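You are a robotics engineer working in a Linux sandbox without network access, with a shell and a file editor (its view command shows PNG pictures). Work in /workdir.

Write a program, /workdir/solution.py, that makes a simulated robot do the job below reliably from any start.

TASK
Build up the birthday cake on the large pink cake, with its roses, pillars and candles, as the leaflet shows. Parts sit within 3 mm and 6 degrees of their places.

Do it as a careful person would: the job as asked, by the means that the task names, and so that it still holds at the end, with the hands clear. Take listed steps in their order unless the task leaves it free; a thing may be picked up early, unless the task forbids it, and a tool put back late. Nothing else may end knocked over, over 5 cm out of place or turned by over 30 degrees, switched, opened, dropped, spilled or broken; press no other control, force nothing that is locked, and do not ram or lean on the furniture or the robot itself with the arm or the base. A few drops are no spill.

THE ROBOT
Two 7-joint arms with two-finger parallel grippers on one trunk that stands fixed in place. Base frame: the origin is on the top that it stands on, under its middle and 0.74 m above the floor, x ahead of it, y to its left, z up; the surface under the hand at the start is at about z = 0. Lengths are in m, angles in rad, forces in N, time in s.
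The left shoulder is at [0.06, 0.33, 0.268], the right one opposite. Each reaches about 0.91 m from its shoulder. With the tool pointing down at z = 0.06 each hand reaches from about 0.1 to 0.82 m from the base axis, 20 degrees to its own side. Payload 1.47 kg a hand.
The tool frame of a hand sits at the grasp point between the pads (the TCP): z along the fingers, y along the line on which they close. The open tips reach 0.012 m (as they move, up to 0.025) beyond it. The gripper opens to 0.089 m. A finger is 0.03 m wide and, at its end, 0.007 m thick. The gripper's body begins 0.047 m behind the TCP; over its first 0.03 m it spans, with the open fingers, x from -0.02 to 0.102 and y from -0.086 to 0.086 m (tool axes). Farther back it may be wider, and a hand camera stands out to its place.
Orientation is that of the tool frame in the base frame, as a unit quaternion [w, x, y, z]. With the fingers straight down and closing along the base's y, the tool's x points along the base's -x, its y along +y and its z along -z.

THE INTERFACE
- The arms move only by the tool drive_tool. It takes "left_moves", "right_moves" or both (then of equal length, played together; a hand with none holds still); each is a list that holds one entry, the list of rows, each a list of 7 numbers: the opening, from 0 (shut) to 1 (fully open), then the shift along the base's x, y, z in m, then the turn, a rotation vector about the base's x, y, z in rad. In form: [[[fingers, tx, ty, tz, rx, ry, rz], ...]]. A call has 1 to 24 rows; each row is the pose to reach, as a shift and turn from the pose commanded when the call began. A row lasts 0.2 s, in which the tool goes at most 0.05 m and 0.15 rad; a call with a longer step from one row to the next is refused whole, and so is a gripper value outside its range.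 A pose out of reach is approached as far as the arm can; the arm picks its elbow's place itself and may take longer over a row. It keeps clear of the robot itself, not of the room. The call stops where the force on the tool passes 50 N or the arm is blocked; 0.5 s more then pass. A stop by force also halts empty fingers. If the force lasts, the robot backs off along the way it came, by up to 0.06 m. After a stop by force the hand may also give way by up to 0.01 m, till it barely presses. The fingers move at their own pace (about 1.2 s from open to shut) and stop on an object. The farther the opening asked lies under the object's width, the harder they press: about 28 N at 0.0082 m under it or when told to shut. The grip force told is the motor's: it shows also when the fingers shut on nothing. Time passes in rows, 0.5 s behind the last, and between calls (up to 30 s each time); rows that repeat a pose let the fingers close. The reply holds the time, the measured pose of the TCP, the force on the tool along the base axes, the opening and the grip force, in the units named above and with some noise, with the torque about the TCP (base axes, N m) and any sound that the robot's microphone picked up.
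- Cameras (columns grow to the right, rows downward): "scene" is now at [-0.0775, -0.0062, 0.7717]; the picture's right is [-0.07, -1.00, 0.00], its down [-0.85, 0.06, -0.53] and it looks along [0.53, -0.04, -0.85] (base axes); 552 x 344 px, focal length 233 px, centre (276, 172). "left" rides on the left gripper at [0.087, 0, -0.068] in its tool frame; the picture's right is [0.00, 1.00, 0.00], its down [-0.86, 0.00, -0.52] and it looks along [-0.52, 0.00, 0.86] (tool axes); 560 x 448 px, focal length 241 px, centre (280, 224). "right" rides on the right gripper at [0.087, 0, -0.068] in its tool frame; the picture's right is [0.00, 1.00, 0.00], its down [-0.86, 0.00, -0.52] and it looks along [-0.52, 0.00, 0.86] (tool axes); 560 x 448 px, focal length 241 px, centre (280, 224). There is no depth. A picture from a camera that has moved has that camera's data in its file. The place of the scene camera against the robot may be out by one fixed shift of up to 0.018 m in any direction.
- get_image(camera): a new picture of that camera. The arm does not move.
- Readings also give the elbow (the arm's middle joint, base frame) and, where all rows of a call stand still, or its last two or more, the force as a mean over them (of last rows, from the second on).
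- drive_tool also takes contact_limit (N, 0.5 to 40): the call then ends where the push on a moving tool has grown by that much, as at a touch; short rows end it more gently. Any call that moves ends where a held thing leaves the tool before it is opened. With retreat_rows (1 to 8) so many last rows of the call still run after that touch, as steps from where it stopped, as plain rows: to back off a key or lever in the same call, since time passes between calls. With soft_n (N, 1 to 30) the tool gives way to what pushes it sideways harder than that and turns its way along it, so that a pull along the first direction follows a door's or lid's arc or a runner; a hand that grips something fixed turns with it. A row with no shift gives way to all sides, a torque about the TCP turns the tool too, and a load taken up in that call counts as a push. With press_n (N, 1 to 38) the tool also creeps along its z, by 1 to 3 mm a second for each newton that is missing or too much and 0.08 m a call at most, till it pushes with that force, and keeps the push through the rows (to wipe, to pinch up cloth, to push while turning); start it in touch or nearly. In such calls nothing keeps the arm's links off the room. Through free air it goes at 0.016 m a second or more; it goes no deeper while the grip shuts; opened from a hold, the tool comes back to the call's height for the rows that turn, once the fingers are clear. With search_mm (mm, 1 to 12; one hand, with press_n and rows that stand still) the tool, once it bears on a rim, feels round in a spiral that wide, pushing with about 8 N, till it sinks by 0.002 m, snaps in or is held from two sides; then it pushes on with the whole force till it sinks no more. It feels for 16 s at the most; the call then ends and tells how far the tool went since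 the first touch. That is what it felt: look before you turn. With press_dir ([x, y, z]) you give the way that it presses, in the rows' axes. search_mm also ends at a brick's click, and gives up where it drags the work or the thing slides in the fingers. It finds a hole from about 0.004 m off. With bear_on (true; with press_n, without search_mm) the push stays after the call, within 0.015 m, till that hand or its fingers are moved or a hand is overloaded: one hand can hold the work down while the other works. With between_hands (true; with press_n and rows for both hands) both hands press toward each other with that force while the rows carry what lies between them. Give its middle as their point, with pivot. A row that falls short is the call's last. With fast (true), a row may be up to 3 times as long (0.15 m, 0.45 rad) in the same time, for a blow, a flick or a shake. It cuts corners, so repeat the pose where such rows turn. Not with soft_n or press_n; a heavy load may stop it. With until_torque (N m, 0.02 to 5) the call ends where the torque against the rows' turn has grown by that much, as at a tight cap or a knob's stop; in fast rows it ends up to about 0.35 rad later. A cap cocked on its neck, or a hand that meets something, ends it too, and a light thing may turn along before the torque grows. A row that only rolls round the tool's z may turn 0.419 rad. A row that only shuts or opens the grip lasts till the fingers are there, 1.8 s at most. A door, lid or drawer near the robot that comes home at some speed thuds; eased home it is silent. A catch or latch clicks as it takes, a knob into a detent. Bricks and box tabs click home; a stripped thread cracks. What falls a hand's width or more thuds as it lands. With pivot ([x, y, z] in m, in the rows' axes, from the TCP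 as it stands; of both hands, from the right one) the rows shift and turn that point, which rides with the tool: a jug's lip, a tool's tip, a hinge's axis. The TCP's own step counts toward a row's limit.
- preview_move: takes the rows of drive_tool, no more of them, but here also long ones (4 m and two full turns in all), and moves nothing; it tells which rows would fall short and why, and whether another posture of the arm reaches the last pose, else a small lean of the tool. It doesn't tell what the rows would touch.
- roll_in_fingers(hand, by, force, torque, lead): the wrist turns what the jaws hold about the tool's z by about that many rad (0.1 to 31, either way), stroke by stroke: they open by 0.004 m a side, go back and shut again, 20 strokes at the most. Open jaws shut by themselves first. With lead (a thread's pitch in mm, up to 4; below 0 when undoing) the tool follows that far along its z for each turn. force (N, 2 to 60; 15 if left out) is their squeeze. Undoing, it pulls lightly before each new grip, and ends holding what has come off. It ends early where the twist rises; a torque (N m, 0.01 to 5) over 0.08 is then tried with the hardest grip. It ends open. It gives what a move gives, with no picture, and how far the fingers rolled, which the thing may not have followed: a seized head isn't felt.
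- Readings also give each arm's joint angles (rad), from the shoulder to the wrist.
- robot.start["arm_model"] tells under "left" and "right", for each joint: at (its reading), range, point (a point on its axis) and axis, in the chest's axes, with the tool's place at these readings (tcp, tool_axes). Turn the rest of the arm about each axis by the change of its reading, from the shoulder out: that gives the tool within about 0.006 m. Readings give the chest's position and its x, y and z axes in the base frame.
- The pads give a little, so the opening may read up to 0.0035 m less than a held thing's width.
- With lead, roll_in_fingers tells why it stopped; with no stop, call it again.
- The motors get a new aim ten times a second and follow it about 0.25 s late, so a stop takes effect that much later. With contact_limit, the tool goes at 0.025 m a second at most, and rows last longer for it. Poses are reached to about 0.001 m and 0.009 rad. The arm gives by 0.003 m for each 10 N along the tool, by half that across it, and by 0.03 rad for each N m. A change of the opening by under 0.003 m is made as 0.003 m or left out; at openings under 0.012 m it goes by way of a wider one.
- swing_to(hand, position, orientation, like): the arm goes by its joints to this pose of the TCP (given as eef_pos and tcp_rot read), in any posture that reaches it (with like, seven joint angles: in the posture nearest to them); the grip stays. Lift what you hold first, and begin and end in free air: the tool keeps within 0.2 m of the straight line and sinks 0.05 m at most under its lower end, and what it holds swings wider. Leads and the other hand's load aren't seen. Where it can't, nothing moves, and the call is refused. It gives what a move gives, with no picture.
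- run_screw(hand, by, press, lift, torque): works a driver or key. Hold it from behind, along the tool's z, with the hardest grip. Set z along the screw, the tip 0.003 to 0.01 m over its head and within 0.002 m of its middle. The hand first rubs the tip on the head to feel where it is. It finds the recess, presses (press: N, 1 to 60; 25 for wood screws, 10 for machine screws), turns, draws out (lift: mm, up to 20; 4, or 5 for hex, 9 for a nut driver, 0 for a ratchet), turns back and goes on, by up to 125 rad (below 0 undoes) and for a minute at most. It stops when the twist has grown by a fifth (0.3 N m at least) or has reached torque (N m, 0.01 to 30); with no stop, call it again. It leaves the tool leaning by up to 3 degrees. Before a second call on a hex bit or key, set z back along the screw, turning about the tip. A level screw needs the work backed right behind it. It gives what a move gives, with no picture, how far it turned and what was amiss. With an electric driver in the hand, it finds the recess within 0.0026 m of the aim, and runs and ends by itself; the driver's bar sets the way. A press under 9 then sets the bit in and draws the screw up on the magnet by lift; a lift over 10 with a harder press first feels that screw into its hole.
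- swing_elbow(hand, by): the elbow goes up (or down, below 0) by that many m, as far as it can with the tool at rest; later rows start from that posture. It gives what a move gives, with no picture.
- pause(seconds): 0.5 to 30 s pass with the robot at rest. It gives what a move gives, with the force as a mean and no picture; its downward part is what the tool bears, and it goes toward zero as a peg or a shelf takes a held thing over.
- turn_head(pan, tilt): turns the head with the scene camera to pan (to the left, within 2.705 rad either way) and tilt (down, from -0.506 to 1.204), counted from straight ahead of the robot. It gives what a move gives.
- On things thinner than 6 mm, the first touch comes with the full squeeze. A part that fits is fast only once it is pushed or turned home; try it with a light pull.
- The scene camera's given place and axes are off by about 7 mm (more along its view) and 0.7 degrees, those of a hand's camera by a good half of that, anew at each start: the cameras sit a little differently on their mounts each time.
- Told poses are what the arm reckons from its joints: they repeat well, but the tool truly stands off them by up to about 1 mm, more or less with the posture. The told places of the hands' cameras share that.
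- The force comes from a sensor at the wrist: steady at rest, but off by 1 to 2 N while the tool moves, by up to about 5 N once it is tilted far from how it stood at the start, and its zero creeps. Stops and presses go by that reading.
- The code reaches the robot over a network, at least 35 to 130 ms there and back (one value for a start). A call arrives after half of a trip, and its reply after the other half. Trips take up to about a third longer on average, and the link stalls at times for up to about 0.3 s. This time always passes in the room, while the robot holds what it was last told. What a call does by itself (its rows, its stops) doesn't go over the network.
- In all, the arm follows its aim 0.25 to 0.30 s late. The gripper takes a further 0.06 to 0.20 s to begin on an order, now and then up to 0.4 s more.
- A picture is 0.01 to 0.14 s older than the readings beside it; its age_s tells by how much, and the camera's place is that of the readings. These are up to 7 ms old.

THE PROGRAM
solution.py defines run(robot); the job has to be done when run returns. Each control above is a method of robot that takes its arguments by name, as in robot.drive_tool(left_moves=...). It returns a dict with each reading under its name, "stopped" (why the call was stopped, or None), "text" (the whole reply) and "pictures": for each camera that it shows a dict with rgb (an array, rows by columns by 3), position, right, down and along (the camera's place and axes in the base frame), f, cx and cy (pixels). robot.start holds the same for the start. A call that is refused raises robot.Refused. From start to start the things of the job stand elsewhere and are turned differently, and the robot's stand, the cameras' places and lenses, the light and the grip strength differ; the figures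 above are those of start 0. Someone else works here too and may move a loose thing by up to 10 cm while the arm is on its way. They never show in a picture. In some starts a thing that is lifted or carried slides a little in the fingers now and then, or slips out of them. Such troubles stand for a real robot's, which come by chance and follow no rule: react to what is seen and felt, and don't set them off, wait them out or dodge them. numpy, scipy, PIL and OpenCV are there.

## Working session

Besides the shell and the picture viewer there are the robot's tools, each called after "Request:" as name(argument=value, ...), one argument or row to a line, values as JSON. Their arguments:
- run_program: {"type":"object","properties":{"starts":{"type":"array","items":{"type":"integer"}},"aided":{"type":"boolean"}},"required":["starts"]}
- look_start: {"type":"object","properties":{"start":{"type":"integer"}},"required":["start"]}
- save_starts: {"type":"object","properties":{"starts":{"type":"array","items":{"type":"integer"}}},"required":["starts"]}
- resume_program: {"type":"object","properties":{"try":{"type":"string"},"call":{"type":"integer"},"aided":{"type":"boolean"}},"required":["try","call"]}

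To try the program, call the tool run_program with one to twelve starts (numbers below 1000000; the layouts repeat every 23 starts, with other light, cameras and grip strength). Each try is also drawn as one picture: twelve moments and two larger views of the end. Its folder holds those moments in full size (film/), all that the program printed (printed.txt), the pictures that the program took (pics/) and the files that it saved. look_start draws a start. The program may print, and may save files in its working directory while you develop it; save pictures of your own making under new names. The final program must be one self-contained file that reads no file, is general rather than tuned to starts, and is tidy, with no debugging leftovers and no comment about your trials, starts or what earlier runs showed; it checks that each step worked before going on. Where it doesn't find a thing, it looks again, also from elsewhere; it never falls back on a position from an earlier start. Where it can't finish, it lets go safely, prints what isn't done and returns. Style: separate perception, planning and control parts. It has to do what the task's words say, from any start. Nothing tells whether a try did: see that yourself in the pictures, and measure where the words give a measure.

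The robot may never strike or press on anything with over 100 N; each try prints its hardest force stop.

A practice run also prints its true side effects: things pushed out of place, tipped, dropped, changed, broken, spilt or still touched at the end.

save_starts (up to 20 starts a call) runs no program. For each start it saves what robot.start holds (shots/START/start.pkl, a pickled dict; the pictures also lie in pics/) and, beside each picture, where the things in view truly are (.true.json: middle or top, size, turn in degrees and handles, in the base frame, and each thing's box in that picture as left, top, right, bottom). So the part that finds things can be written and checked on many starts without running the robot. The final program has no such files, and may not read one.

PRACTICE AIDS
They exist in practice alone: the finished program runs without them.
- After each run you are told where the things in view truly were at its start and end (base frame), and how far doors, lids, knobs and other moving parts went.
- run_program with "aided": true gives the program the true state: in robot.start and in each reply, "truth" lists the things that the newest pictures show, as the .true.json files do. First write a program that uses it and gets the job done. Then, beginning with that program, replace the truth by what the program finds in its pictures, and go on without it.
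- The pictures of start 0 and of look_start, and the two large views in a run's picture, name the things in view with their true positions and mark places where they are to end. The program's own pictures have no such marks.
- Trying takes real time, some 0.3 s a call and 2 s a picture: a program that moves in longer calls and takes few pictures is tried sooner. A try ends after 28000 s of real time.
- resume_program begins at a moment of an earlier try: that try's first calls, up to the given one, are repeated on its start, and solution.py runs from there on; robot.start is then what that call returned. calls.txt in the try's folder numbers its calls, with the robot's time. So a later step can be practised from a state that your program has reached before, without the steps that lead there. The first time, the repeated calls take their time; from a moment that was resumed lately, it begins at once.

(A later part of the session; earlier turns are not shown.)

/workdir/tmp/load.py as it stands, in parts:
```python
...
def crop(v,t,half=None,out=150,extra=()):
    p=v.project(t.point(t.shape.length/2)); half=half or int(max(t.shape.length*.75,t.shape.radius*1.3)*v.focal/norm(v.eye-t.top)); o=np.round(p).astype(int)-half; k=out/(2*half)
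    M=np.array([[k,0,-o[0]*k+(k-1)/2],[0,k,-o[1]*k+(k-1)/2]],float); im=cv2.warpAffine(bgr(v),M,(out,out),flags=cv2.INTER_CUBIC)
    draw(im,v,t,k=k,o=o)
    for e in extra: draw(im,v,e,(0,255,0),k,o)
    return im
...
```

```bash
cd /workdir; python3 - <<'E'
import numpy as np,json,glob
from PIL import Image,ImageDraw
names=['776_left','779_left','782_right','785_left','788_right','844_right']
M=Image.new('RGB',(560*3,448*2))
for i,n in enumerate(names):
    im=Image.open(f'runs/036_start152/pics/{n}.png').convert('RGB'); j=json.load(open(f'runs/036_start152/pics/{n}.json'))
    R=np.array([j['right'],j['down'],j['along']]); q=(np.array([.114,.017,.008])-j['position'])@R.T; uv=q[:2]/q[2]*j['f']+[j['cx'],j['cy']]
    d=ImageDraw.Draw(im); d.ellipse([*(uv-25),*(uv+25)],outline='red'); d.text((3,3),n+str(np.round(j['position'],3)),fill='yellow')
    M.paste(im,(560*(i%3),448*(i//3)))
M.save('tmp/m.png')
E
cat tmp/devlog.py tmp/dev.py tmp/r1.py tmp/res.sh; cat tmp/dry.py | head -80
```

```text
import pickle, time
_LOG = open('log.txt', 'a', buffering=1)
def log(*a):
    with np.printoptions(precision=4, suppress=True, linewidth=200):
        print(*a, file=_LOG)
class Spy:
    """dev only: logs every call"""
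    def __init__(s, robot):
        s.r = robot; s.start = robot.start; s.Refused = robot.Refused; s.n = 0; s.t0 = time.time(); s.truth = None; s.cpu = time.process_time()
    def __getattr__(s, name):
        f = getattr(s.r, name)
        def call(**kw):
            s.n += 1; cpu = time.process_time() - s.cpu
            try: o = f(**kw)
            except s.Refused as e:
                log(f'#{s.n}', name, 'REFUSED', e); s.n -= 1; raise
            s.cpu = time.process_time()
            s.truth = o.get('truth', s.truth)
            hs = [h for h in HANDS if kw.get('hand') == h or h + '_moves' in kw]
            txt = f'   #{s.n} {name} rt={time.time()-s.t0:.0f} cpu={cpu:.1f} t={o.get("clock")} ' + ' '.join(f'{k}={v}' for k, v in kw.items() if k not in ('left_moves','right_moves','position','orientation','like','hand'))
            for h in hs:
                if name == 'drive_tool': txt += f' {h} n={len(kw[h+"_moves"][0])} d={np.round(np.array(kw[h+"_moves"][0][-1][1:4])*1000,1)}'
                if name == 'swing_to': txt += f' {h} err={np.round((np.array(o[h+"_eef_pos"])-kw["position"])*1000,1)} dq={np.abs(np.array(o[h+"_joint angles"])-kw["like"]).max():.2f}'
                txt += f' p={o[h+"_eef_pos"]} F={o.get(h+"_mean force",o[h+"_force"])} w={o[h+"_opening"]} q={np.round(o[h+"_joint angles"],2).tolist()}'
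            if o.get('stopped'): txt += ' STOPPED ' + str(o['stopped'])
            odd = {k: v for k, v in o.items() if not k.startswith(('left_','right_','chest','head','truth','text','pictures','clock','stopped','arm_model')) and 'allow' not in k}
            if odd: txt += ' ' + str(odd)
            log(txt); return o
        return call
import os, traceback
KEY={'red rose':'red sugar','yellow rose':'yellow sugar','pillar':'pillar','holder':'holder','candle':'twist','plate':'separator','small cake':'small white','large cake':'large pink'}
SHAPES={s.name:s for s in (PLATE,*ROSES.values(),CANDLE,PILLAR,HOLDER,BIG_CAKE,SMALL_CAKE,FOOT,BOARD)}
G={}
def vs(shape,pose):
    T=[x for x in (G['robot'].truth or []) if KEY[shape.name] in x['name']]
    c=pose[:3,3]+pose[:3,2]*(0.039 if shape is PLATE else shape.length)/2; tilt=np.degrees(angle_between(pose[:3,2],-UP))
    if not T: return f'at {np.round(c,4)} tilt {tilt:.0f}'
    x=min(T,key=lambda x:norm(c-x['centre'])); return f'at {np.round(c,3)} err {np.round((c-x["centre"])*1000,1)} tilt {tilt:.0f}/{x.get("tilt")}'
def desc(m): return None if m is None else f'{m.hand[0]} {"E" if abs(m.hold[1,2])>.7 else "b"}{np.degrees(np.arctan2(m.hold[0,2],m.hold[2,2])):.0f} t{np.degrees(angle_between(m.tool[:3,2],-UP)):.0f} w{m.opening*1000:.0f} c{m.cost:.1f}'
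def hook(owner,name,before=None,after=None):
    f=owner[name] if isinstance(owner,dict) else getattr(owner,name)
    def g(*a,**k):
        if before: before(*a,**k)
        r=f(*a,**k)
        if after: after(r,*a,**k)
        return r
    owner.__setitem__(name,g) if isinstance(owner,dict) else setattr(owner,name,g)
class Pk(pickle.Pickler):
    def persistent_id(s,o):
        if isinstance(o,Shape): return ('shape',o.name)
        if isinstance(o,type) and o.__name__ in globals() and globals()[o.__name__] is o: return ('class',o.__name__)
        if isinstance(o,np.ndarray) and o.dtype==np.float32 and o.ndim>1 and o.size>10000: return ('none',0)
class Upk(pickle.Unpickler):
    def persistent_load(s,p): return SHAPES[p[1]] if p[0]=='shape' else globals()[p[1]] if p[0]=='class' else None
def dump(name,o):
    with open(name,'wb') as f: Pk(f).dump(o)
def save_state(b,tag):
    n=G['robot'].n; sc=b.scout
    dump(f'state{n}.pkl',dict(items=b.world.items,scout={k:v for k,v in vars(sc).items() if k not in('arms','planner','world','random','survey')},arms={k:v for k,v in vars(b.arms).items() if k not in ('robot','planner')},held=b.held,n=n,start={k:v for k,v in G['start'].items() if k in('arm_model','chest axes','chest position')}))
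    log(f'== STATE {n} {tag} t={b.arms.reading.get("clock")} rt={time.time()-G["robot"].t0:.0f}')
def load_state(robot,path):
    d=Upk(open(path,'rb')).load(); robot.start={**robot.start,**d['start']}; b=Builder(robot); G['start']=d['start']
    b.world.items[:]=d['items']; vars(b.scout).update(d['scout']); vars(b.arms).update(d['arms']); b.held=d['held']; robot.n=d['n']; b.scout.survey=lambda:None; return b
def pic(r,arms,hand):
    r.n=G['robot'].n; r.cast=arms.casts.get(hand); r.truth=G['robot'].truth; dump(f'view{r.n}.pkl',r)
hook(Arms,'picture',after=pic)
hook(Builder,'advance',before=lambda b,seats:save_state(b,f'{seats[0].shape.name} {len(seats)}'))
hook(Builder,'recover',before=lambda b,t:log('!! TROUBLE',type(t).__name__,t))
hook(Builder,'choose',after=lambda r,b,seat:log('* plan',r[0].name,desc(r[1]),'>',desc(r[2])))
hook(Scout,'inspect',before=lambda s,t:log('* inspect',t.name,vs(t.shape,t.pose)),after=lambda r,s,t:log('*   ->',vs(t.shape,t.pose),[v.n for v in r]))
hook(Scout,'check',after=lambda r,s,t,v:log('* check',vs(t.shape,t.pose),v[-1].n))
hook(globals(),'find_parts',after=lambda r,sh,*a:log('* found',sh.name,np.round([f for f,t in r],2)))
hook(globals(),'find_mat',after=lambda r,*a:log('* mat',round(r[1],2)))
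hook(globals(),'calibrate',after=lambda r,*a:log('* calib',round(r[2],2),vs(BIG_CAKE,r[0])))
hook(Landmarks,'offset',after=lambda r,m,v,**k:log('* offset',v.hand,v.n,np.round(r[0]*1000,1),round(r[1],2),round(r[2],2),f'd={norm(v.eye-m.focus):.2f} el={np.degrees(np.arcsin(unit(v.eye-m.focus)[2])):.0f}'))
def _held(r,sh,views,pose,tool,rnd,trust):
    r=(r,float(np.divide(*Fitter(sh,views,None).support(r[None,:3,3],r[None,:3,2]))[0]))
    log('* held',vs(sh,r[0]),f'fit {r[1]:.2f} moved',np.round((r[0]-pose)[:3,3]*1000,1),f'{np.degrees(angle_between(r[0][:3,2],pose[:3,2])):.1f}'); dump(f'held{G["robot"].n}.pkl',dict(shape=sh,views=[(v.n,v.pose) for v in views],pose=r[0],prior=pose,items=G['b'].world.items))
hook(globals(),'fit_held',after=_held)
hook(globals(),'turn_to_feet',after=lambda r,v,p:log('* feet',round(r[1],2),np.degrees(azimuth_of(r[0][:3,0]))%90))
hook(Arms,'press',after=lambda r,*a:log('* pressed, short',round(r*1000,1)))
hook(Handling,'tamping',after=lambda r,*a:log('* TAMP',desc(r)))
hook(Builder,'confirm',after=lambda r,b,t,seat:log('* SEATED',t.name,vs(t.shape,seat.pose)))
hook(globals(),'height_over_seat',after=lambda r,*a:log('* height',round(r[0]*1000,1),round(r[1],2)))
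def begin(robot,resume=None):
    robot=G['robot']=Spy(robot); G['start']=robot.start
    G['b']=b=load_state(robot,resume) if resume else Builder(robot)
    return b
def _moved(r,arms,hand):
    T=G['robot'].truth or []; K=G.setdefault('known',{})
    for t in T:
        if t['name'].count('cake') and 'pillar' not in t['name'] or 'separator' in t['name'] or 'leaflet' in t['name']:
            c=np.array(t['centre'])
            if t['name'] in K and norm(c-K[t['name']])>0.0025: log('* MOVED',t['name'],K[t['name']],c,t.get('tilt'),t.get('turn'))
            if t['name'] not in K or norm(c-K[t['name']])>0.0025: K[t['name']]=c
hook(Arms,'picture',after=_moved)
hook(Builder,'serves',after=lambda r,b,put,*a:log('* serves',r,desc(put)))
hook(Landmarks,'motion',after=lambda r,m,*a:log('* motion',np.round((transform(r[0],m.top[None])[0]-m.top)*1000,1),round(np.degrees(azimuth_of(r[0][:3,0])),1),'fit',round(r[1],2)))
hook(Scout,'locate',after=lambda r,s,c,*a:log('* locate',c.name,vs(c.shape,c.pose)))
hook(Builder,'mount',after=lambda r,b,seat:log('* NOTE','SMALL' if seat.part else 'cleared'))
hook(Builder,'shove',before=lambda b,t:log('* NOTE drag'))
hook(Handling,'shoving',after=lambda r,h,t,top:log('* shoveplan',top,r and (round(r.cost,1),r.hand,r.tool[:3,3],(r.tool@r.hold-t.pose)[:2,3])))
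hook(Scout,'review',after=lambda r,s,seats:log('* NOTE','R'+''.join('?' for x in seats if not x.part)))
hook(globals(),'find_leaflet',after=lambda r,*a:log('* leaflet',r[0][:3,3],r[0][:3,0],round(r[1],2),[(t['centre'],t.get('yaw')) for t in G['robot'].truth or [] if 'leaflet' in t['name']]))
hook(Scout,'check_spike',after=lambda r,s,seat:log('* spike',np.round(seat.place[:3,3]*1000,1),vs(PLATE,shifted(seat.pose,-UP*.030))))
hook(Bearer,'weight',after=lambda r,b:log('* weight',round(r,2),b.arms.force('left'),b.arms.force('right'),*([vs(SMALL_CAKE,b.pose())] if b.holds else [])))
hook(globals(),'plan_cradle',after=lambda r,*a:log('* cradle',r and [desc(m) for m in r.moves]))
def _tr():
    t=[x for x in G['robot'].truth or [] if 'small white' in x['name']]
    return t and (t[0]['centre'],t[0].get('tilt'))
hook(Portrait,'find',after=lambda r,p,v,pose:log('* LEAN',round(np.degrees(angle_between(r[0][:3,2],-UP)),1),'fit',round(r[1],2),'base',np.round(((r[0]-pose)@BASE)[:3,3]*1000,1),vs(SMALL_CAKE,r[0])))
hook(globals(),'righted',after=lambda r,c,t:angle_between(c[:3,2],-UP)>=SLIGHT_LEAN and log('* NOTE lvl'))
def run(robot):
    b=begin(robot,globals().get('RESUME'))
    try: b.build()
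    except Exception: log(traceback.format_exc()); print(traceback.format_exc()[-300:])
    save_state(b,'end'); b.finish(); print(b.undone()); log('* NOTE','DONE' if not b.undone() else 'UNDONE')
# usage: res.sh run state
echo "RESUME='/workdir/runs/$1/state$2.pkl'" > /workdir/tmp/r0.py; bash /workdir/tmp/build.sh tmp/devlog.py tmp/dev.py tmp/r0.py tmp/r2.py
# dry run of the planning: kinematic robot, perception replaced by the world's own belief
exec(open('/workdir/tmp/load.py').read())
import traceback
SH={s.name:s for s in (PLATE,*ROSES.values(),CANDLE,PILLAR,HOLDER,BIG_CAKE,SMALL_CAKE)}
class Refused(Exception): pass
class Fake:
    Refused=Refused
    def __init__(s,st):
        s.start=st; s.o=dict(st); s.arms={h:Arm(st,h) for h in HANDS}; s.n=0
    def set(s,h,q,T=None):
        if T is None: T=s.arms[h].forward(np.array([q]))[0][0]
        s.o=dict(s.o); s.o[h+'_joint angles']=list(q); s.o[h+'_eef_pos']=T[:3,3].tolist(); s.o[h+'_tcp_rot']=np.roll(Rotation.from_matrix(T[:3,:3]).as_quat(),1).tolist(); s.o['stopped']=None; s.n+=1
    def swing_to(s,hand,position,orientation,like):
        s.o['clock']+=1.05+1.05*np.abs(np.array(like)-s.o[hand+'_joint angles']).max(); s.set(hand,like,frame(Rotation.from_quat(np.roll(orientation,-1)).as_matrix(),position)); return s.o
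    def drive_tool(s,**k):
        for h in HANDS:
            if h+'_moves' not in k: continue
            rows=np.array(k[h+'_moves'][0]); r=rows[-1]; now=s.b.arms.pose(h); T=frame(rotation(r[4:])@now[:3,:3],now[:3,3]+r[1:4])
            st=np.diff(np.vstack([0*r,rows]),axis=0); assert norm(st[:,1:4]).max()<=.05 and norm(st[:,4:]).max()<=.15 and len(rows)<=24,'rows'
            q,ok=s.arms[h].postures(T); i=norm(q-s.o[h+'_joint angles']).argmin()
            if not ok[i]: s.notes+=[] if 'ik?' in s.notes else ['ik?']
            s.set(h,q[i],T); s.o[h+'_opening']=r[0]*WIDEST if r[0]>0 else 0.02
        s.o['clock']+=1+.2*len(rows); return s.o
    def pause(s,seconds): s.o['clock']+=1.1; return s.o
class FV:
    def __init__(s,pose,hand): s.pose=pose; s.eye=pose[:3,3]; s.hand=hand
    def past(s,*a): return s
def picture(arms,hand): arms.robot.o['clock']+=1; return FV(arms.pose(hand)@MOUNT,hand)
Arms.picture=picture
Scout.check=lambda s,t,v:None
Scout.register=lambda s,v,*a,**k:v
Scout.locate=Scout.check_spike=lambda *a:None
Bearer.weight=lambda s:0. if not s.holds else 3.
Arms.rest=lambda s:None
Fitter.refine=lambda s,pose,*a,**k:(pose,1,.5)
def height_over_seat(v,seat): return 0,.5
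def fit_held(sh,v,p,*a): return p
def turn_to_feet(v,p):
    r=G["b"].arms.robot; r.notes.append(f"feet{len(v)} {np.round(p[:3,3],2)} el{[round(float(unit(x.eye-p[:3,3]+UP*.034)[2]),2) for x in v]} d{[round(float(norm(x.eye-p[:3,3])),2) for x in v]} q6 {r.o[v[0].hand+'_joint angles'][5]:.1f}"); return p@frame(about(2,.6)),.5
_ins=Scout.inspect
def inspect(s,t): G['t']=t; return _ins(s,t)
Scout.inspect=inspect; G={}
def find_parts(*a): return [(.5,G['t'])]
def desc(m): return f'{m.hand[0]} {"E" if abs(m.hold[1,2])>.7 else "b"}{np.degrees(np.arctan2(m.hold[0,2],m.hold[2,2])):.0f} t{np.degrees(angle_between(m.tool[:3,2],-UP)):.0f} c{m.cost:.1f}'
_ld=Builder.lay_down
def lay_down(b,seats):
    t=b.held[1]; _ld(b,seats); t.place(frame(axes_along(t.axis*[1,1,0],UP),t.top*[1,1,0]+UP*(level_under(t.top,b.world.platforms(t.top,0)[:1])+t.shape.radius))); b.arms.robot.notes.append('LAY')
Builder.lay_down=lay_down
_dr=Builder.shove
def drag(b,t): b.arms.robot.notes.append('DRAG'); _dr(b,t)
Builder.shove=drag
_pc=plan_cradle
def plan_cradle(*a):
    r=_pc(*a); G['b'].arms.robot.notes.append(str(r and [(round(m.cost,1),m.opening) for m in r.moves]).replace('np.float64','')); return r
_rt=Planner.route
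def route(s,hand,a,b,body,rival):
    r=_rt(s,hand,a,b,body,rival)
    if r is None: G['b'].arms.robot.notes.append(f'noroute[{hand[0]} {np.round(a,1)}>{np.round(b,1)} ends{np.round(s.clearance(hand,np.array([a,b]),body,rival),3)}]')
    return r
if 'v' in sys.argv or 1: Planner.route=route
def setup(s):
    d=laid(s); r=Fake(d['start']); b=r.b=Builder(r); w=b.world; w.items[:]=[d['world'].items[1],d['world'].items[0]]+d['world'].items[2:]; w.floor=0
    for n,p in pickle.load(open(f'tmp/parts{s}.pkl','rb'))[2:21]: w.add(Thing(SH[n],p))
    sc=b.scout; sc.mat=d['mat']; sc.board=d['board']; sc.cake,sc.small=w.things()[:2]; sc.seats=seats_of(sc.cake,sc.small); r.notes=[]; G['b']=b; return b
def dry(s):
    b=setup(s); r=b.arms.robot; t0=time.time(); out=[]; sh=np.mean([a.shoulder for a in b.planner.arms.values()],0)
    for step in b.scout.seats:
        while free:=[x for x in step if not x.part]:
            r.notes=[]
            try:
                for _ in range(5):
                    if not any(x.part for x in free): b.advance(free)
                if not any(x.part for x in free): raise Setback('loop')
            except Setback as e:
                r.notes.append(f'FAIL {e} @'+'>'.join(f.name for f in traceback.extract_tb(e.__traceback__)[2:]))
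                if 'dbg' in sys.argv: return b,free
                if b.held: t=b.held[1]; h=b.held[0]; b.forget_hold(); b.world.add(t); r.o[h+'_opening']=.03
                else: t=b.scout.loose(free[0].shape)[-1]
                seat=min((x for x in free if x.shape is t.shape),key=lambda x:norm(x.mouth-t.top)); t.place(seat.pose); seat.part=t
            seat=[x for x in free if x.part][0]
```

View /workdir/tmp/m.png

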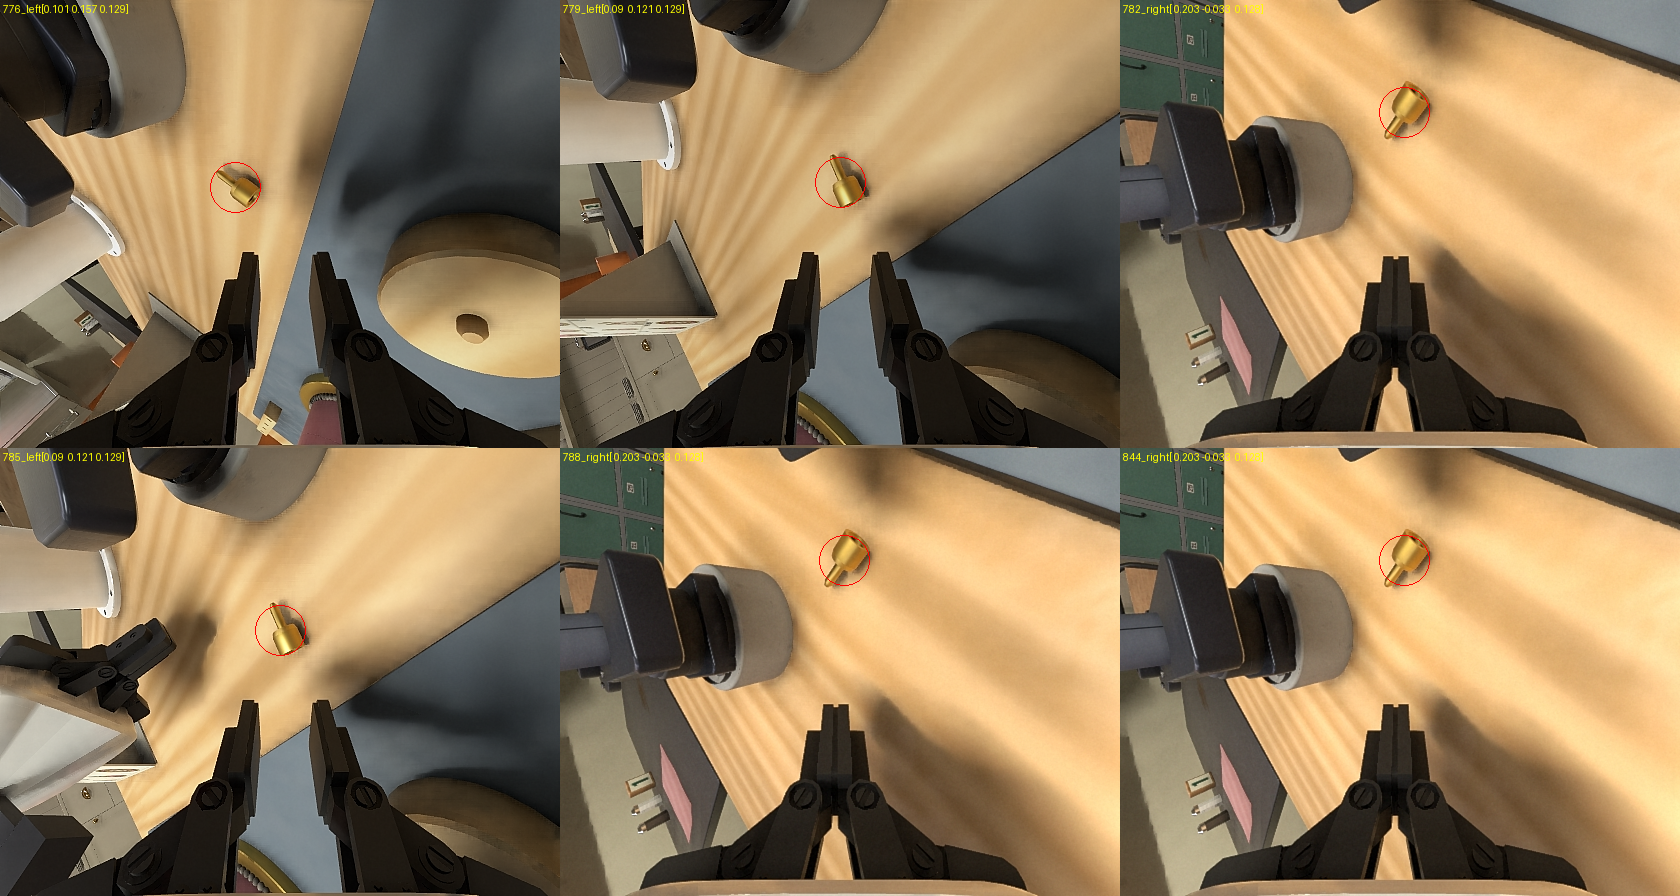

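```bash
cd /workdir; cat tmp/load.py; ls runs | grep -E "start(14|37|60|83|106|129)$"; python3 - <<'E'
import json,glob
for p in glob.glob('shots/14/pics/*.true.json'):
    T=json.load(open(p))
    T=T if isinstance(T,list) else T.get('things',T)
    for t in T:
        if 'holder' in t['name']: print(p,t)
E
sed -n 200,262p src/c_world.py; cat src/r_motion.py
```

```text
import glob,pickle,time,sys,json
exec(''.join(open(f).read() for f in sorted(glob.glob('/workdir/src/[a-x]_*.py'))))
np.set_printoptions(precision=4,suppress=True,linewidth=170)
sys.path.insert(0,'/workdir/tmp')
from tile import tile
from geo import truth
def start(s): return pickle.load(open(f'/workdir/shots/{s}/start.pkl','rb'))
def data(path):
    d=pickle.load(open(path,'rb')); V=[]
    for x in d['views']:
        v=View.__new__(View); v.__dict__.update(x); V.append(v); v.tints=tints_of(v.rgb)
        v.robot=[Box(p,h) if n=='Box' else Ball(p[:3,3],h) for n,p,h in v.robot] if isinstance(v.robot,list) else []
    d['views']=V; return d
def bgr(v): return np.ascontiguousarray(v.rgb[:,:,::-1])
SURV={int(p.split('start')[1].split('/')[0]):p for p in glob.glob('/workdir/runs/011_start*/data.pkl')}
def alltruth(d,s=None):
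    T={}
    for v in d['views']:
        for t in v.truth or []: T[(t['name'],tuple(t['centre']))]=t
    return list(T.values())
def readtool(v):
    i=0 if v.hand=='left' else 1; n=len(v.robot)//2
    return v.robot[i*n+17].pose@inverse(hand_boxes(0.0888)[0][0].pose)
def calibrated(s):
    import os
    d=data(SURV[s]); V=[v for v in d['views'] if v.hand]; f=f'/workdir/tmp/cal{s}.pkl'
    for v in V: v.tool=frame(v.tool[:3,:3],readtool(v)[:3,3])
    if not os.path.exists(f):
        S=[v.past() for v in V]
        pose,m,ok=calibrate(S,find_pink_disc(S,d['mat']))
        for v in V: v.pose=v.tool@m[v.hand]
        if not first_hole_is_red([v.past() for v in V],pose): pose=pose@frame(about(2,np.pi))
        pickle.dump((pose,m),open(f,'wb'))
    d['cake'],d['mounts']=pickle.load(open(f,'rb'))
    for v in V: v.pose=v.tool@d['mounts'][v.hand]
    d['hand']=V; d['scenes']=[View(d['start']['pictures']['scene']),d['views'][-1]]; d['truth']=alltruth(d)
    return d

def laid(s):
    d=calibrated(s); board,lf,casts=pickle.load(open(f'/workdir/tmp/lay{s}.pkl','rb'))
    for v in d['hand']: v.tints=v.tints-casts[v.hand].astype(np.float32)
    w=World(); del w.items[1:]; w.add(board_at(board)); w.add(leaflet_at(lf)); w.add(Thing(BIG_CAKE,d['cake']))
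    c=transform(board,STAND_PLACE[None])[0]*[1,1,0]+UP*0.093
    sp,fit=match_holes([v.past() for v in d['hand']],SMALL_CAKE,upright(c),0.02,np.radians(np.arange(0,90,1.0)))
    w.add(Thing(SMALL_CAKE,sp)); d.update(world=w,board=board,leaflet=lf,small=sp,smallfit=fit); return d
KEY={'red rose':'red sugar','yellow rose':'yellow sugar','pillar':'pillar','holder':'holder','candle':'twist','plate':'separator'}
def centre(t): return t.point((0.039 if t.shape is PLATE else t.shape.length)/2)
def match(t,T):
    c=centre(t); T=[x for x in T if KEY[t.name] in x['name']]
    if not T: return None,np.ones(3),0
    x=min(T,key=lambda x:norm(c-x['centre'])); return x,c-x['centre'],np.degrees(angle_between(t.axis,-UP))-x['tilt']
def draw(im,v,t,col=(255,0,255),k=1,o=(0,0)):
    ol=outline_of(t.shape); tw=v.eye-t.top; i=int(round(angle_between(tw,t.axis)/ol.STEP))
    for p in v.project(t.top+ol.points[i,:48]@axes_along(t.axis,tw).T): cv2.circle(im,tuple(np.round(((p-o+.5)*k-.5)*16).astype(int)),12,col,-1,cv2.LINE_AA,4)
def crop(v,t,half=None,out=150,extra=()):
    p=v.project(t.point(t.shape.length/2)); half=half or int(max(t.shape.length*.75,t.shape.radius*1.3)*v.focal/norm(v.eye-t.top)); o=np.round(p).astype(int)-half; k=out/(2*half)
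    M=np.array([[k,0,-o[0]*k+(k-1)/2],[0,k,-o[1]*k+(k-1)/2]],float); im=cv2.warpAffine(bgr(v),M,(out,out),flags=cv2.INTER_CUBIC)
    draw(im,v,t,k=k,o=o)
    for e in extra: draw(im,v,e,(0,255,0),k,o)
    return im
_dev=open('/workdir/tmp/dev.py').read()
SHAPES={s.name:s for s in (PLATE,*ROSES.values(),CANDLE,PILLAR,HOLDER,BIG_CAKE,SMALL_CAKE,FOOT,BOARD)}
class Upk(pickle.Unpickler):
    def persistent_load(s,p): return SHAPES[p[1]] if p[0]=='shape' else globals()[p[1]] if p[0]=='class' else None
def upk(p): return Upk(open(p,'rb')).load()
def vw(run,n,pose=None):
    v=upk(f'/workdir/runs/{run}/view{n}.pkl'); v.tints=tints_of(v.rgb)-(v.cast if v.cast is not None else 0)
    if pose is not None: v.pose=pose
    return v
def views_of(run): return sorted(int(p.split('view')[1][:-4]) for p in glob.glob(f'/workdir/runs/{run}/view*.pkl'))
def state(run,n):
    d=upk(f'/workdir/runs/{run}/state{n}.pkl'); w=World(); w.items[:]=d['items']
    P=Planner(d['start'],w); return d,w,P,Handling(P)
def desc(m): return None if m is None else f'{m.hand[0]} {"E" if abs(m.hold[1,2])>.7 else "b"}{np.degrees(np.arctan2(m.hold[0,2],m.hold[2,2])):.0f} t{np.degrees(angle_between(m.tool[:3,2],-UP)):.0f} w{m.opening*1000:.0f} c{m.cost:.1f}'
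019_start14
027_start60
shots/14/pics/000_scene.true.json {'name': 'gold candle holder', 'centre': [0.431, 0.214, 0.017], 'size': [0.017, 0.017, 0.033], 'yaw': 179.0, 'tilt': 0, 'foot_top_z': [0.0, 0.033]}
shots/14/pics/000_right.true.json {'name': 'gold candle holder', 'centre': [0.431, 0.214, 0.017], 'size': [0.017, 0.017, 0.033], 'yaw': 179.0, 'tilt': 0, 'foot_top_z': [0.0, 0.033], 'box': [544, 145, 560, 159]}
shots/14/pics/000_left.true.json {'name': 'gold candle holder', 'centre': [0.431, 0.214, 0.017], 'size': [0.017, 0.017, 0.033], 'yaw': 179.0, 'tilt': 0, 'foot_top_z': [0.0, 0.033], 'box': [318, 173, 329, 185]}
    return level


# Where the leaflet may stand, till it has been found: out on the table, or in front of the robot.
UNSEEN = [Obstacle('far', [Box(frame(origin=(0.73, 0, 0)), (0.5, 1.2, 0.27))]),
          Obstacle('near', [Box(frame(origin=(0.25, -0.04, 0)), (0.12, 0.21, 0.27))])]


class World:
    """What is known to stand on the table."""

    ROOM = 30 * MM

    def __init__(self):
        self.items = []
        self.reset()

    def reset(self):
        self.items[:] = [Obstacle('head post', HEAD_POST), *UNSEEN]

    def add(self, item):
        self.items.append(item)
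        return item

    def without(self, item):
        other = copy.copy(self)
        other.items = [kept for kept in self.items if kept is not item]
        return other

    def things(self):
        return [item for item in self.items if isinstance(item, Thing)]

    def solids(self, ignore=()):
        return [solid for item in self.items if item not in ignore for solid in item.solids]

    def platforms(self, spot, radius):
        """The level-topped solids near a spot on which a part could rest; the mat comes first."""
        large = [solid for item in self.items if item.name in PLATFORMS for solid in item.solids]
        return large[:1] + [solid for solid in large[1:] if solid.distance(spot) < radius]

    def mat(self):
        return next(item for item in self.items if item.name == 'board').solids[0]

    def room(self, points, ignore):
        """How far each point is from all that stands on the table or the mat."""
        mat = self.mat()
        return np.min([solid.distance(points) for solid in self.solids(ignore) if solid is not mat], 0)

    def clearance(self, centres, radii, ignore=()):
        """The least gap, up to ROOM, between each set of balls (n, m, 3) and the world."""
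        points, radii = centres.reshape(-1, 3), np.broadcast_to(radii, centres.shape[:2]).ravel()
        gaps = np.minimum(points[:, 2] - np.minimum(radii, 0.06), self.ROOM)
        bottoms = points[:, 2] - radii - self.ROOM
        for item in self.items:
            if item in ignore:
                continue
            low = np.flatnonzero(bottoms < item.summit)
            near = low[norm(points[low] - item.centre) < item.reach + self.ROOM + radii[low]]
            if len(near):
                gaps[near] = np.minimum(gaps[near], item.distance(points[near]) - radii[near])
        return gaps.reshape(centres.shape[:2]).min(1)


# ======================================================================================
# Control: moving the arms
# ======================================================================================

MOST_ROWS = 24


class Setback(Exception):
    """A step did not work out; the job may try it another way."""


class NoWay(Setback):
    """An arm cannot get where it is wanted."""


class Lost(Setback):
    """A thing of the shape is not at the spot where it was expected."""

    def __init__(self, shape, spot):
        super().__init__(f'a {shape.name} is missing')
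        self.shape, self.spot = shape, spot


class Arms:
    """Moves the two arms and keeps their latest readings."""

    def __init__(self, robot, planner):
        self.robot, self.planner, self.reading = robot, planner, robot.start
        self.rested = False
        self.asked = {hand: WIDEST for hand in HANDS}
        self.load = {hand: np.zeros((0, 4)) for hand in HANDS}
        self.mounts = {hand: MOUNT for hand in HANDS}
        self.casts = {hand: np.zeros(3, np.float32) for hand in HANDS}

    def pose(self, hand):
        turn = Rotation.from_quat(np.roll(self.reading[hand + '_tcp_rot'], -1))
        return frame(turn.as_matrix(), self.reading[hand + '_eef_pos'])

    def joints(self, hand):
        return np.array(self.reading[hand + '_joint angles'])

    def opening(self, hand):
        return float(self.reading[hand + '_opening'])

    def force(self, hand):
        return np.array(self.reading.get(hand + '_mean force', self.reading[hand + '_force']))

    def body(self, hand):
        """The hand and what it holds, as balls in the tool frame."""
        return np.vstack([hand_balls(self.opening(hand)), self.load[hand]])

    def occupied(self, hand):
        return self.planner.occupied(hand, self.joints(hand), self.body(hand))

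    def picture(self, hand):
        """A picture from a hand, or from the head for None, once the arms have come to rest."""
        if not self.rested:
            self.rest()
        camera = hand or 'scene'
        view = View(self.robot.get_image(camera=camera)['pictures'][camera], hand)
        if hand:
            view.tool = frame(view.pose[:3, :3] @ MOUNT[:3, :3].T, self.pose(hand)[:3, 3])
            view.pose = view.tool @ self.mounts[hand]
            view.tints -= self.casts[hand]
        for side in HANDS:
            view.robot += self.planner.arms[side].solids(self.joints(side), self.pose(side), self.opening(side))
        return view

    def rest(self):
        self.reading, self.rested = self.robot.pause(seconds=0.5), True

    def drive(self, paths, **options):
        """Takes each hand through its poses, one to a row; tells whether it was stopped on the way."""
        moves = {}
        for hand, poses in paths.items():
            now = self.pose(hand)
            turns = rotation_vector(poses[:, :3, :3] @ now[:3, :3].T)
            grip = np.full(len(poses), self.asked[hand] / WIDEST)
            moves[hand + '_moves'] = [np.c_[grip, poses[:, :3, 3] - now[:3, 3], turns].tolist()]
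        try:
            self.reading, self.rested = self.robot.drive_tool(**moves, **options), False
        except self.robot.Refused as refusal:
            raise NoWay(f'a move was refused: {refusal}') from refusal
        return bool(self.reading['stopped'])

    def was_false_alarm(self):
        """Whether the last move was stopped only because fingers that pinch nothing lost touch with something."""
        return 'left the tool' in (self.reading['stopped'] or '') and not any(len(load) for load in self.load.values())

    def slide(self, hand, goal, pace=25 * MM, rests=0, **options):
        return self.slide_all({hand: goal}, pace, rests, **options)

    def slide_all(self, goals, pace, rests=0, **options):
        """Moves each tool along a straight line and keeps it there for some rows; tells whether it was stopped."""
        for _ in range(3):
            rows = min(max(steps_between(self.pose(hand), goal, pace, 0.1) for hand, goal in goals.items()), MOST_ROWS - rests)
            shares = np.minimum(np.arange(1, rows + rests + 1) / rows, 1)
            stopped = self.drive({hand: blend(self.pose(hand), goal, shares) for hand, goal in goals.items()}, **options)
            if not self.was_false_alarm():
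                break
        return stopped

    def bear(self, start, goal, pace, **options):
        """Moves both hands as one, so that what they bear goes gently from one pose to another; tells of a stop."""
        calls = steps_between(start, goal, pace * (MOST_ROWS - 1), 0.5)
        for begin, end in itertools.pairwise(blend(start, goal, np.linspace(0, 1, calls + 1))):
            rows = np.clip(steps_between(begin, end, pace, 0.025), 3, MOST_ROWS - 1)
            speeds = np.r_[np.minimum(np.minimum(np.arange(rows), np.arange(rows)[::-1]) + 1, 3), 0]
            motions = blend(begin, end, np.cumsum(speeds) / speeds.sum()) @ inverse(begin)
            if self.drive({hand: motions @ self.pose(hand) for hand in HANDS}, **options):
                return True
        return False

    def grip(self, hand, opening):
        """Drives the fingers to an opening and returns the one that they reach."""
        self.asked[hand] = opening
        self.drive({hand: self.pose(hand)[None]})
        return self.opening(hand)

    def press(self, hand, height, most):
        """Pushes the tool down to a height, making up for the arm's give, with about `most` newtons at most.

        It ends unloaded, and returns by how much it stayed above that height.
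        """
        idle, give = self.force(hand)[2], 0.0
        for _ in range(4):
            spare = most - (self.force(hand)[2] - idle)
            goal = shifted(self.pose(hand), UP * (height - self.pose(hand)[2, 3]))
            stopped = self.slide(hand, goal, 1.5 * MM, 2, contact_limit=float(np.clip(spare, 3, 30)))
            short = self.pose(hand)[2, 3] - height
            give = 0.0 if stopped else give + short
            if stopped or short < 0.4 * MM or self.force(hand)[2] - idle > most - 2:
                break
        if give > 0.5 * MM:
            self.slide(hand, shifted(self.pose(hand), UP * min(give, 5 * MM)))
        return short

    def swing(self, hand, joints, pose=None, splits=3):
        """Goes straight through the joints' space, in halves where the tool would stray too far."""
        now = self.joints(hand)
        if pose is None:
            pose = self.planner.arms[hand].forward(joints[None])[0][0]
        if not splits or self.planner.is_direct(hand, now, joints):
            turn = np.roll(Rotation.from_matrix(pose[:3, :3]).as_quat(), 1)
            self.rested = False
            try:
                self.reading = self.robot.swing_to(hand=hand, position=pose[:3, 3].tolist(),
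                                                   orientation=turn.tolist(), like=joints.tolist())
            except self.robot.Refused as refusal:
                if not splits:
                    raise NoWay(f'the {hand} arm cannot swing there: {refusal}') from refusal
            else:
                if not self.reading['stopped']:
                    return
                if not (splits and self.was_false_alarm()):
                    raise Setback(f'the {hand} arm was stopped: {self.reading["stopped"]}')
                now = self.joints(hand)
        self.swing(hand, (now + joints) / 2, None, splits - 1)
        self.swing(hand, joints, pose, splits - 1)

    def go(self, hand, pose, track, may_shift_other=True):
        """Takes the hand to a pose in free air, moving the other arm aside if it is in the way.

        `track` is the posture for that pose, or several that the hand is about to take, ending with that one.
        A wrist that is bent back gets a wide berth: short of room, the robot would swing its elbow out instead.
        """
        body, other, track = self.body(hand), OTHER[hand], np.atleast_2d(track)
        berth = np.array([0, 0, 0, 0.08 * (track[-1, 5] < BENT_BACK)])
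        rival, now, joints, route = self.occupied(other) + berth, self.joints(hand), track[-1], None
        if self.planner.apart(*self.planner.arms[hand].balls(track, body), rival).min() > ROUTE_GAP:
            route = self.planner.route(hand, now, joints, body, rival)
        if route is None and may_shift_other and (alone := self.planner.route(hand, now, joints, body, None)) is not None:
            way = np.vstack([track, *(np.linspace(a, b, 4) for a, b in zip([now, *alone], alone))])
            self.step_aside(other, self.planner.occupied(hand, way, body) + berth)
            route = self.planner.route(hand, now, joints, body, self.occupied(other))
        if route is None:
            raise NoWay(f'no free way for the {hand} arm')
        for via in route[:-1]:
            self.swing(hand, via)
        self.swing(hand, joints, pose)

    def step_aside(self, hand, keep_off=np.zeros((0, 4))):
        """Parks the hand, fingers down, well away from the given balls."""
        arm = self.planner.arms[hand]
        outward = np.sign(arm.shoulder[1])
        swivel, span, height, yaw = grid(np.arange(-0.4, 1.3, 0.2), [0.25, 0.35, 0.45], [0.25, 0.33, 0.42], [-1, 0, 1]).T
        places = arm.shoulder * [1, 1, 0] + direction(outward * swivel) * span[:, None] + height[:, None] * UP
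        poses = upright(places, outward * swivel + yaw)
        for berth in (0.07, 0.03, 0.0):
            found = self.planner.choose(hand, poses, np.zeros(len(poses)), self.joints(hand), self.body(hand),
                                        keep_off + [0, 0, 0, berth])
            if found:
                break
        self.go_to_any(found, may_shift_other=False)

    def park(self):
        """Takes both hands up and away from the work, as far as there is a way."""
        for hand in sorted(HANDS, key=lambda hand: -self.pose(hand)[2, 3]):
            with contextlib.suppress(NoWay):
                self.step_aside(hand, self.occupied(OTHER[hand]))

    def go_to_any(self, options, may_shift_other=True):
        """Goes to the cheapest of the options (cost, hand, pose, joints) that has a free way; returns its hand."""
        for _, hand, pose, joints in sorted(options, key=lambda option: option[0]):
            try:
                self.go(hand, pose, joints, may_shift_other)
                return hand
            except NoWay:
                continue
        raise NoWay('no free way for an arm')
```

```bash
cd /workdir; python3 - <<'E'
from PIL import Image
import glob
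ps=sorted(glob.glob('runs/036_start152/film/*.png'))
ims=[Image.open(p) for p in (ps[0],ps[8],ps[9],ps[11])]
print(ims[0].size)
W,H=ims[0].size
M=Image.new('RGB',(1400,1000))
for i,im in enumerate(ims):
    M.paste(im.crop((int(W*.25),int(H*.45),int(W*.7),H)).resize((700,500),Image.LANCZOS),(700*(i%2),500*(i//2)))
M.save('tmp/m.png')
E
```

```text
(640, 400)
```

View /workdir/tmp/m.png

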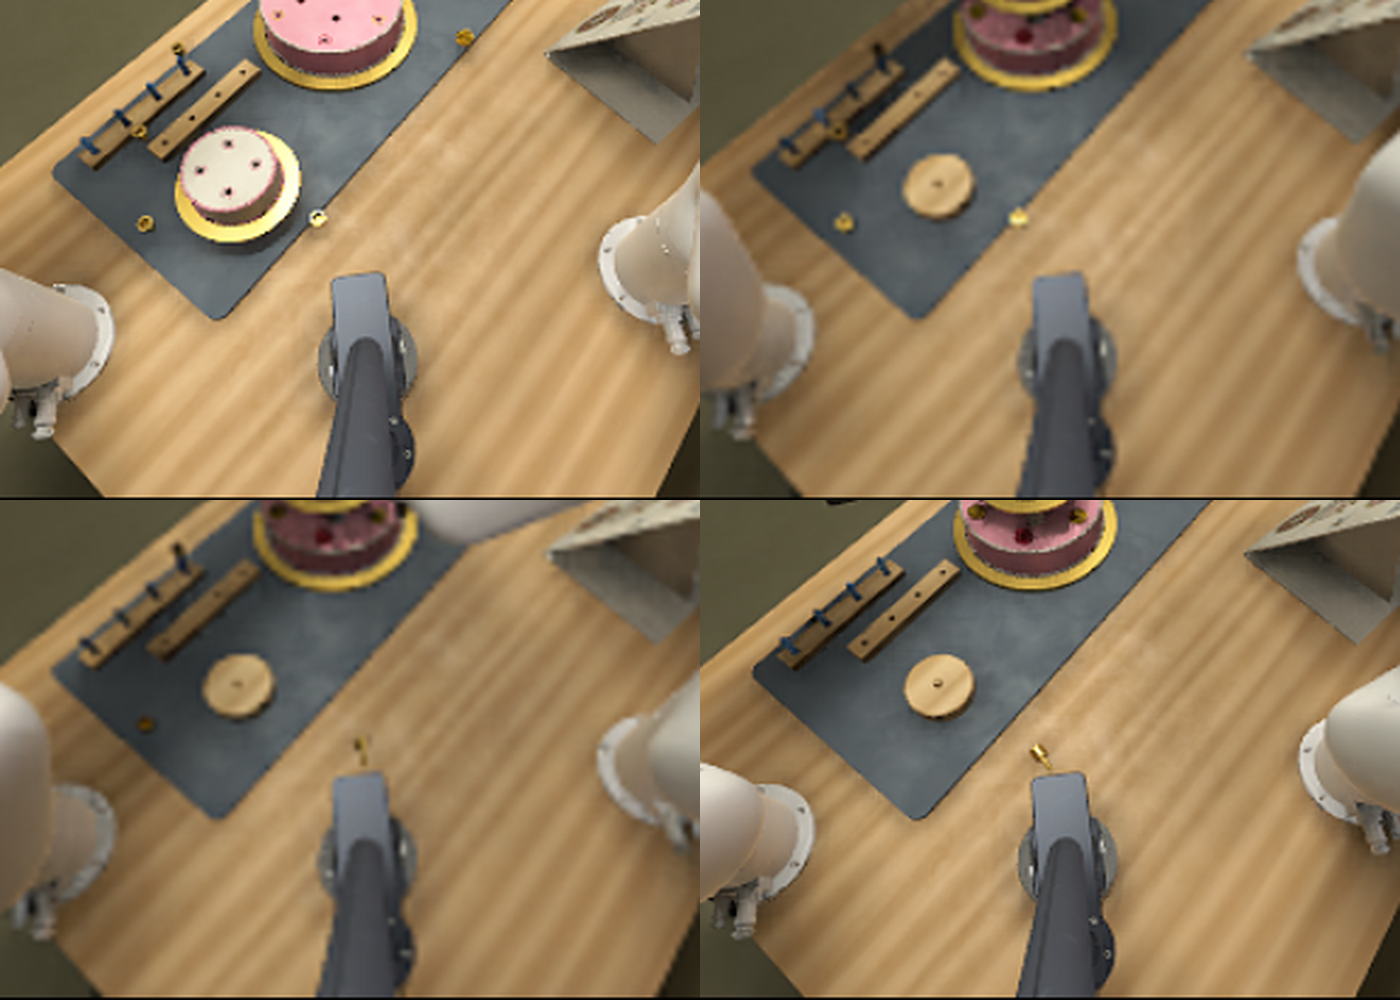

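```bash
cd /workdir; awk '$2>835 && $2<965' runs/036_start152/calls.txt | awk '{printf "%s:%s:%s ",$1,$2,substr($4,1,1)}'; echo; ls runs/036_start152/pics | sort -n | grep png | tr '\n' ' ' | cut -c1200-; cat runs/036_start152/pics/776_left.json
```

```text
544:836.0:d 545:838.9:d 546:840.0:p 547:843.1:d 548:844.3:p 549:844.4:g 550:844.5:g 551:846.5:d 552:848.0:d 553:850.3:d 554:852.8:d 555:854.4:d 556:856.5:d 557:859.1:s 558:861.0:s 559:862.1:p 560:862.3:g 561:864.2:s 562:865.3:p 563:865.4:g 564:867.9:s 565:869.1:p 566:869.2:g 567:870.9:s 568:872.6:s 569:874.4:s 570:875.6:p 571:875.7:g 572:878.6:d 573:880.9:s 574:883.1:s 575:884.2:p 576:884.4:g 577:885.8:d 578:888.1:d 579:889.6:d 580:891.1:d 581:892.4:d 582:894.5:s 583:895.6:p 584:895.8:g 585:898.3:s 586:899.9:s 587:901.0:p 588:901.1:g 589:904.9:s 590:906.0:p 591:906.1:g 592:915.0:s 593:916.1:p 594:916.3:g 595:918.5:s 596:919.6:p 597:919.7:g 598:923.5:d 599:925.0:s 600:926.2:p 601:926.3:g 602:927.8:d 603:930.1:d 604:931.6:d 605:933.1:d 606:934.3:d 607:935.5:p 608:938.3:s 609:939.8:d 610:940.9:p 611:941.1:g 612:944.1:s 613:946.9:s 614:948.0:p 615:948.1:g 616:950.2:d 617:951.7:d 618:955.6:d 619:956.5:d 620:957.9:d 621:959.0:d 622:960.3:d 623:961.4:d 624:962.5:p 625:962.6:g 626:962.7:g 
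png 449_right.png 464_right.png 467_left.png 480_left.png 481_right.png 484_left.png 487_left.png 491_right.png 497_right.png 508_left.png 511_left.png 517_right.png 521_left.png 533_left.png 534_right.png 537_left.png 540_right.png 544_right.png 548_left.png 561_left.png 562_right.png 565_left.png 566_right.png 569_left.png 570_right.png 573_left.png 574_right.png 587_right.png 590_left.png 600_left.png 601_right.png 612_right.png 615_left.png 618_left.png 623_left.png 628_left.png 636_left.png 640_right.png 644_left.png 647_left.png 650_left.png 654_left.png 664_left.png 668_right.png 679_left.png 680_right.png 684_left.png 688_left.png 692_left.png 705_left.png 710_right.png 720_left.png 721_right.png 725_left.png 728_left.png 732_left.png 743_left.png 747_right.png 757_left.png 758_right.png 770_left.png 776_left.png 779_left.png 782_right.png 785_left.png 788_right.png 791_left.png 794_right.png 798_left.png 801_right.png 804_left.png 807_right.png 810_left.png 813_right.png 816_left.png 819_right.png 823_left.png 826_right.png 829_left.png 832_right.png 835_left.png 838_right.png 841_left.png 844_right.png 
{"position": [0.1011, 0.1567, 0.1293], "right": [0.5187, 0.7056, -0.4828], "down": [0.8044, -0.2115, 0.5552], "along": [0.2897, -0.6763, -0.6773], "f": 240.7, "cx": 280.0, "cy": 224.0, "age_s": 0.022}
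```

```bash
cd /workdir; cat > tmp/t101.py <<'E'
import numpy as np,json,glob,sys
from PIL import Image,ImageDraw
run=sys.argv[1]; lo,hi=int(sys.argv[2]),int(sys.argv[3])
ps=[p for p in sorted(glob.glob(f'runs/{run}/pics/*.png'),key=lambda p:int(p.split('/')[-1].split('_')[0])) if lo<=int(p.split('/')[-1].split('_')[0])<=hi]
n=4; M=Image.new('RGB',(420*n,336*((len(ps)+n-1)//n)))
for i,p in enumerate(ps):
    im=Image.open(p).convert('RGB').resize((420,336),Image.LANCZOS); j=json.load(open(p[:-3]+'json'))
    ImageDraw.Draw(im).text((3,3),p.split('/')[-1]+str(np.round(j['position'],3)),fill='yellow'); M.paste(im,(420*(i%n),336*(i//n)))
M.save('tmp/m.png')
E
python3 tmp/t101.py 036_start152 612 654
```

```text
(no output)
```

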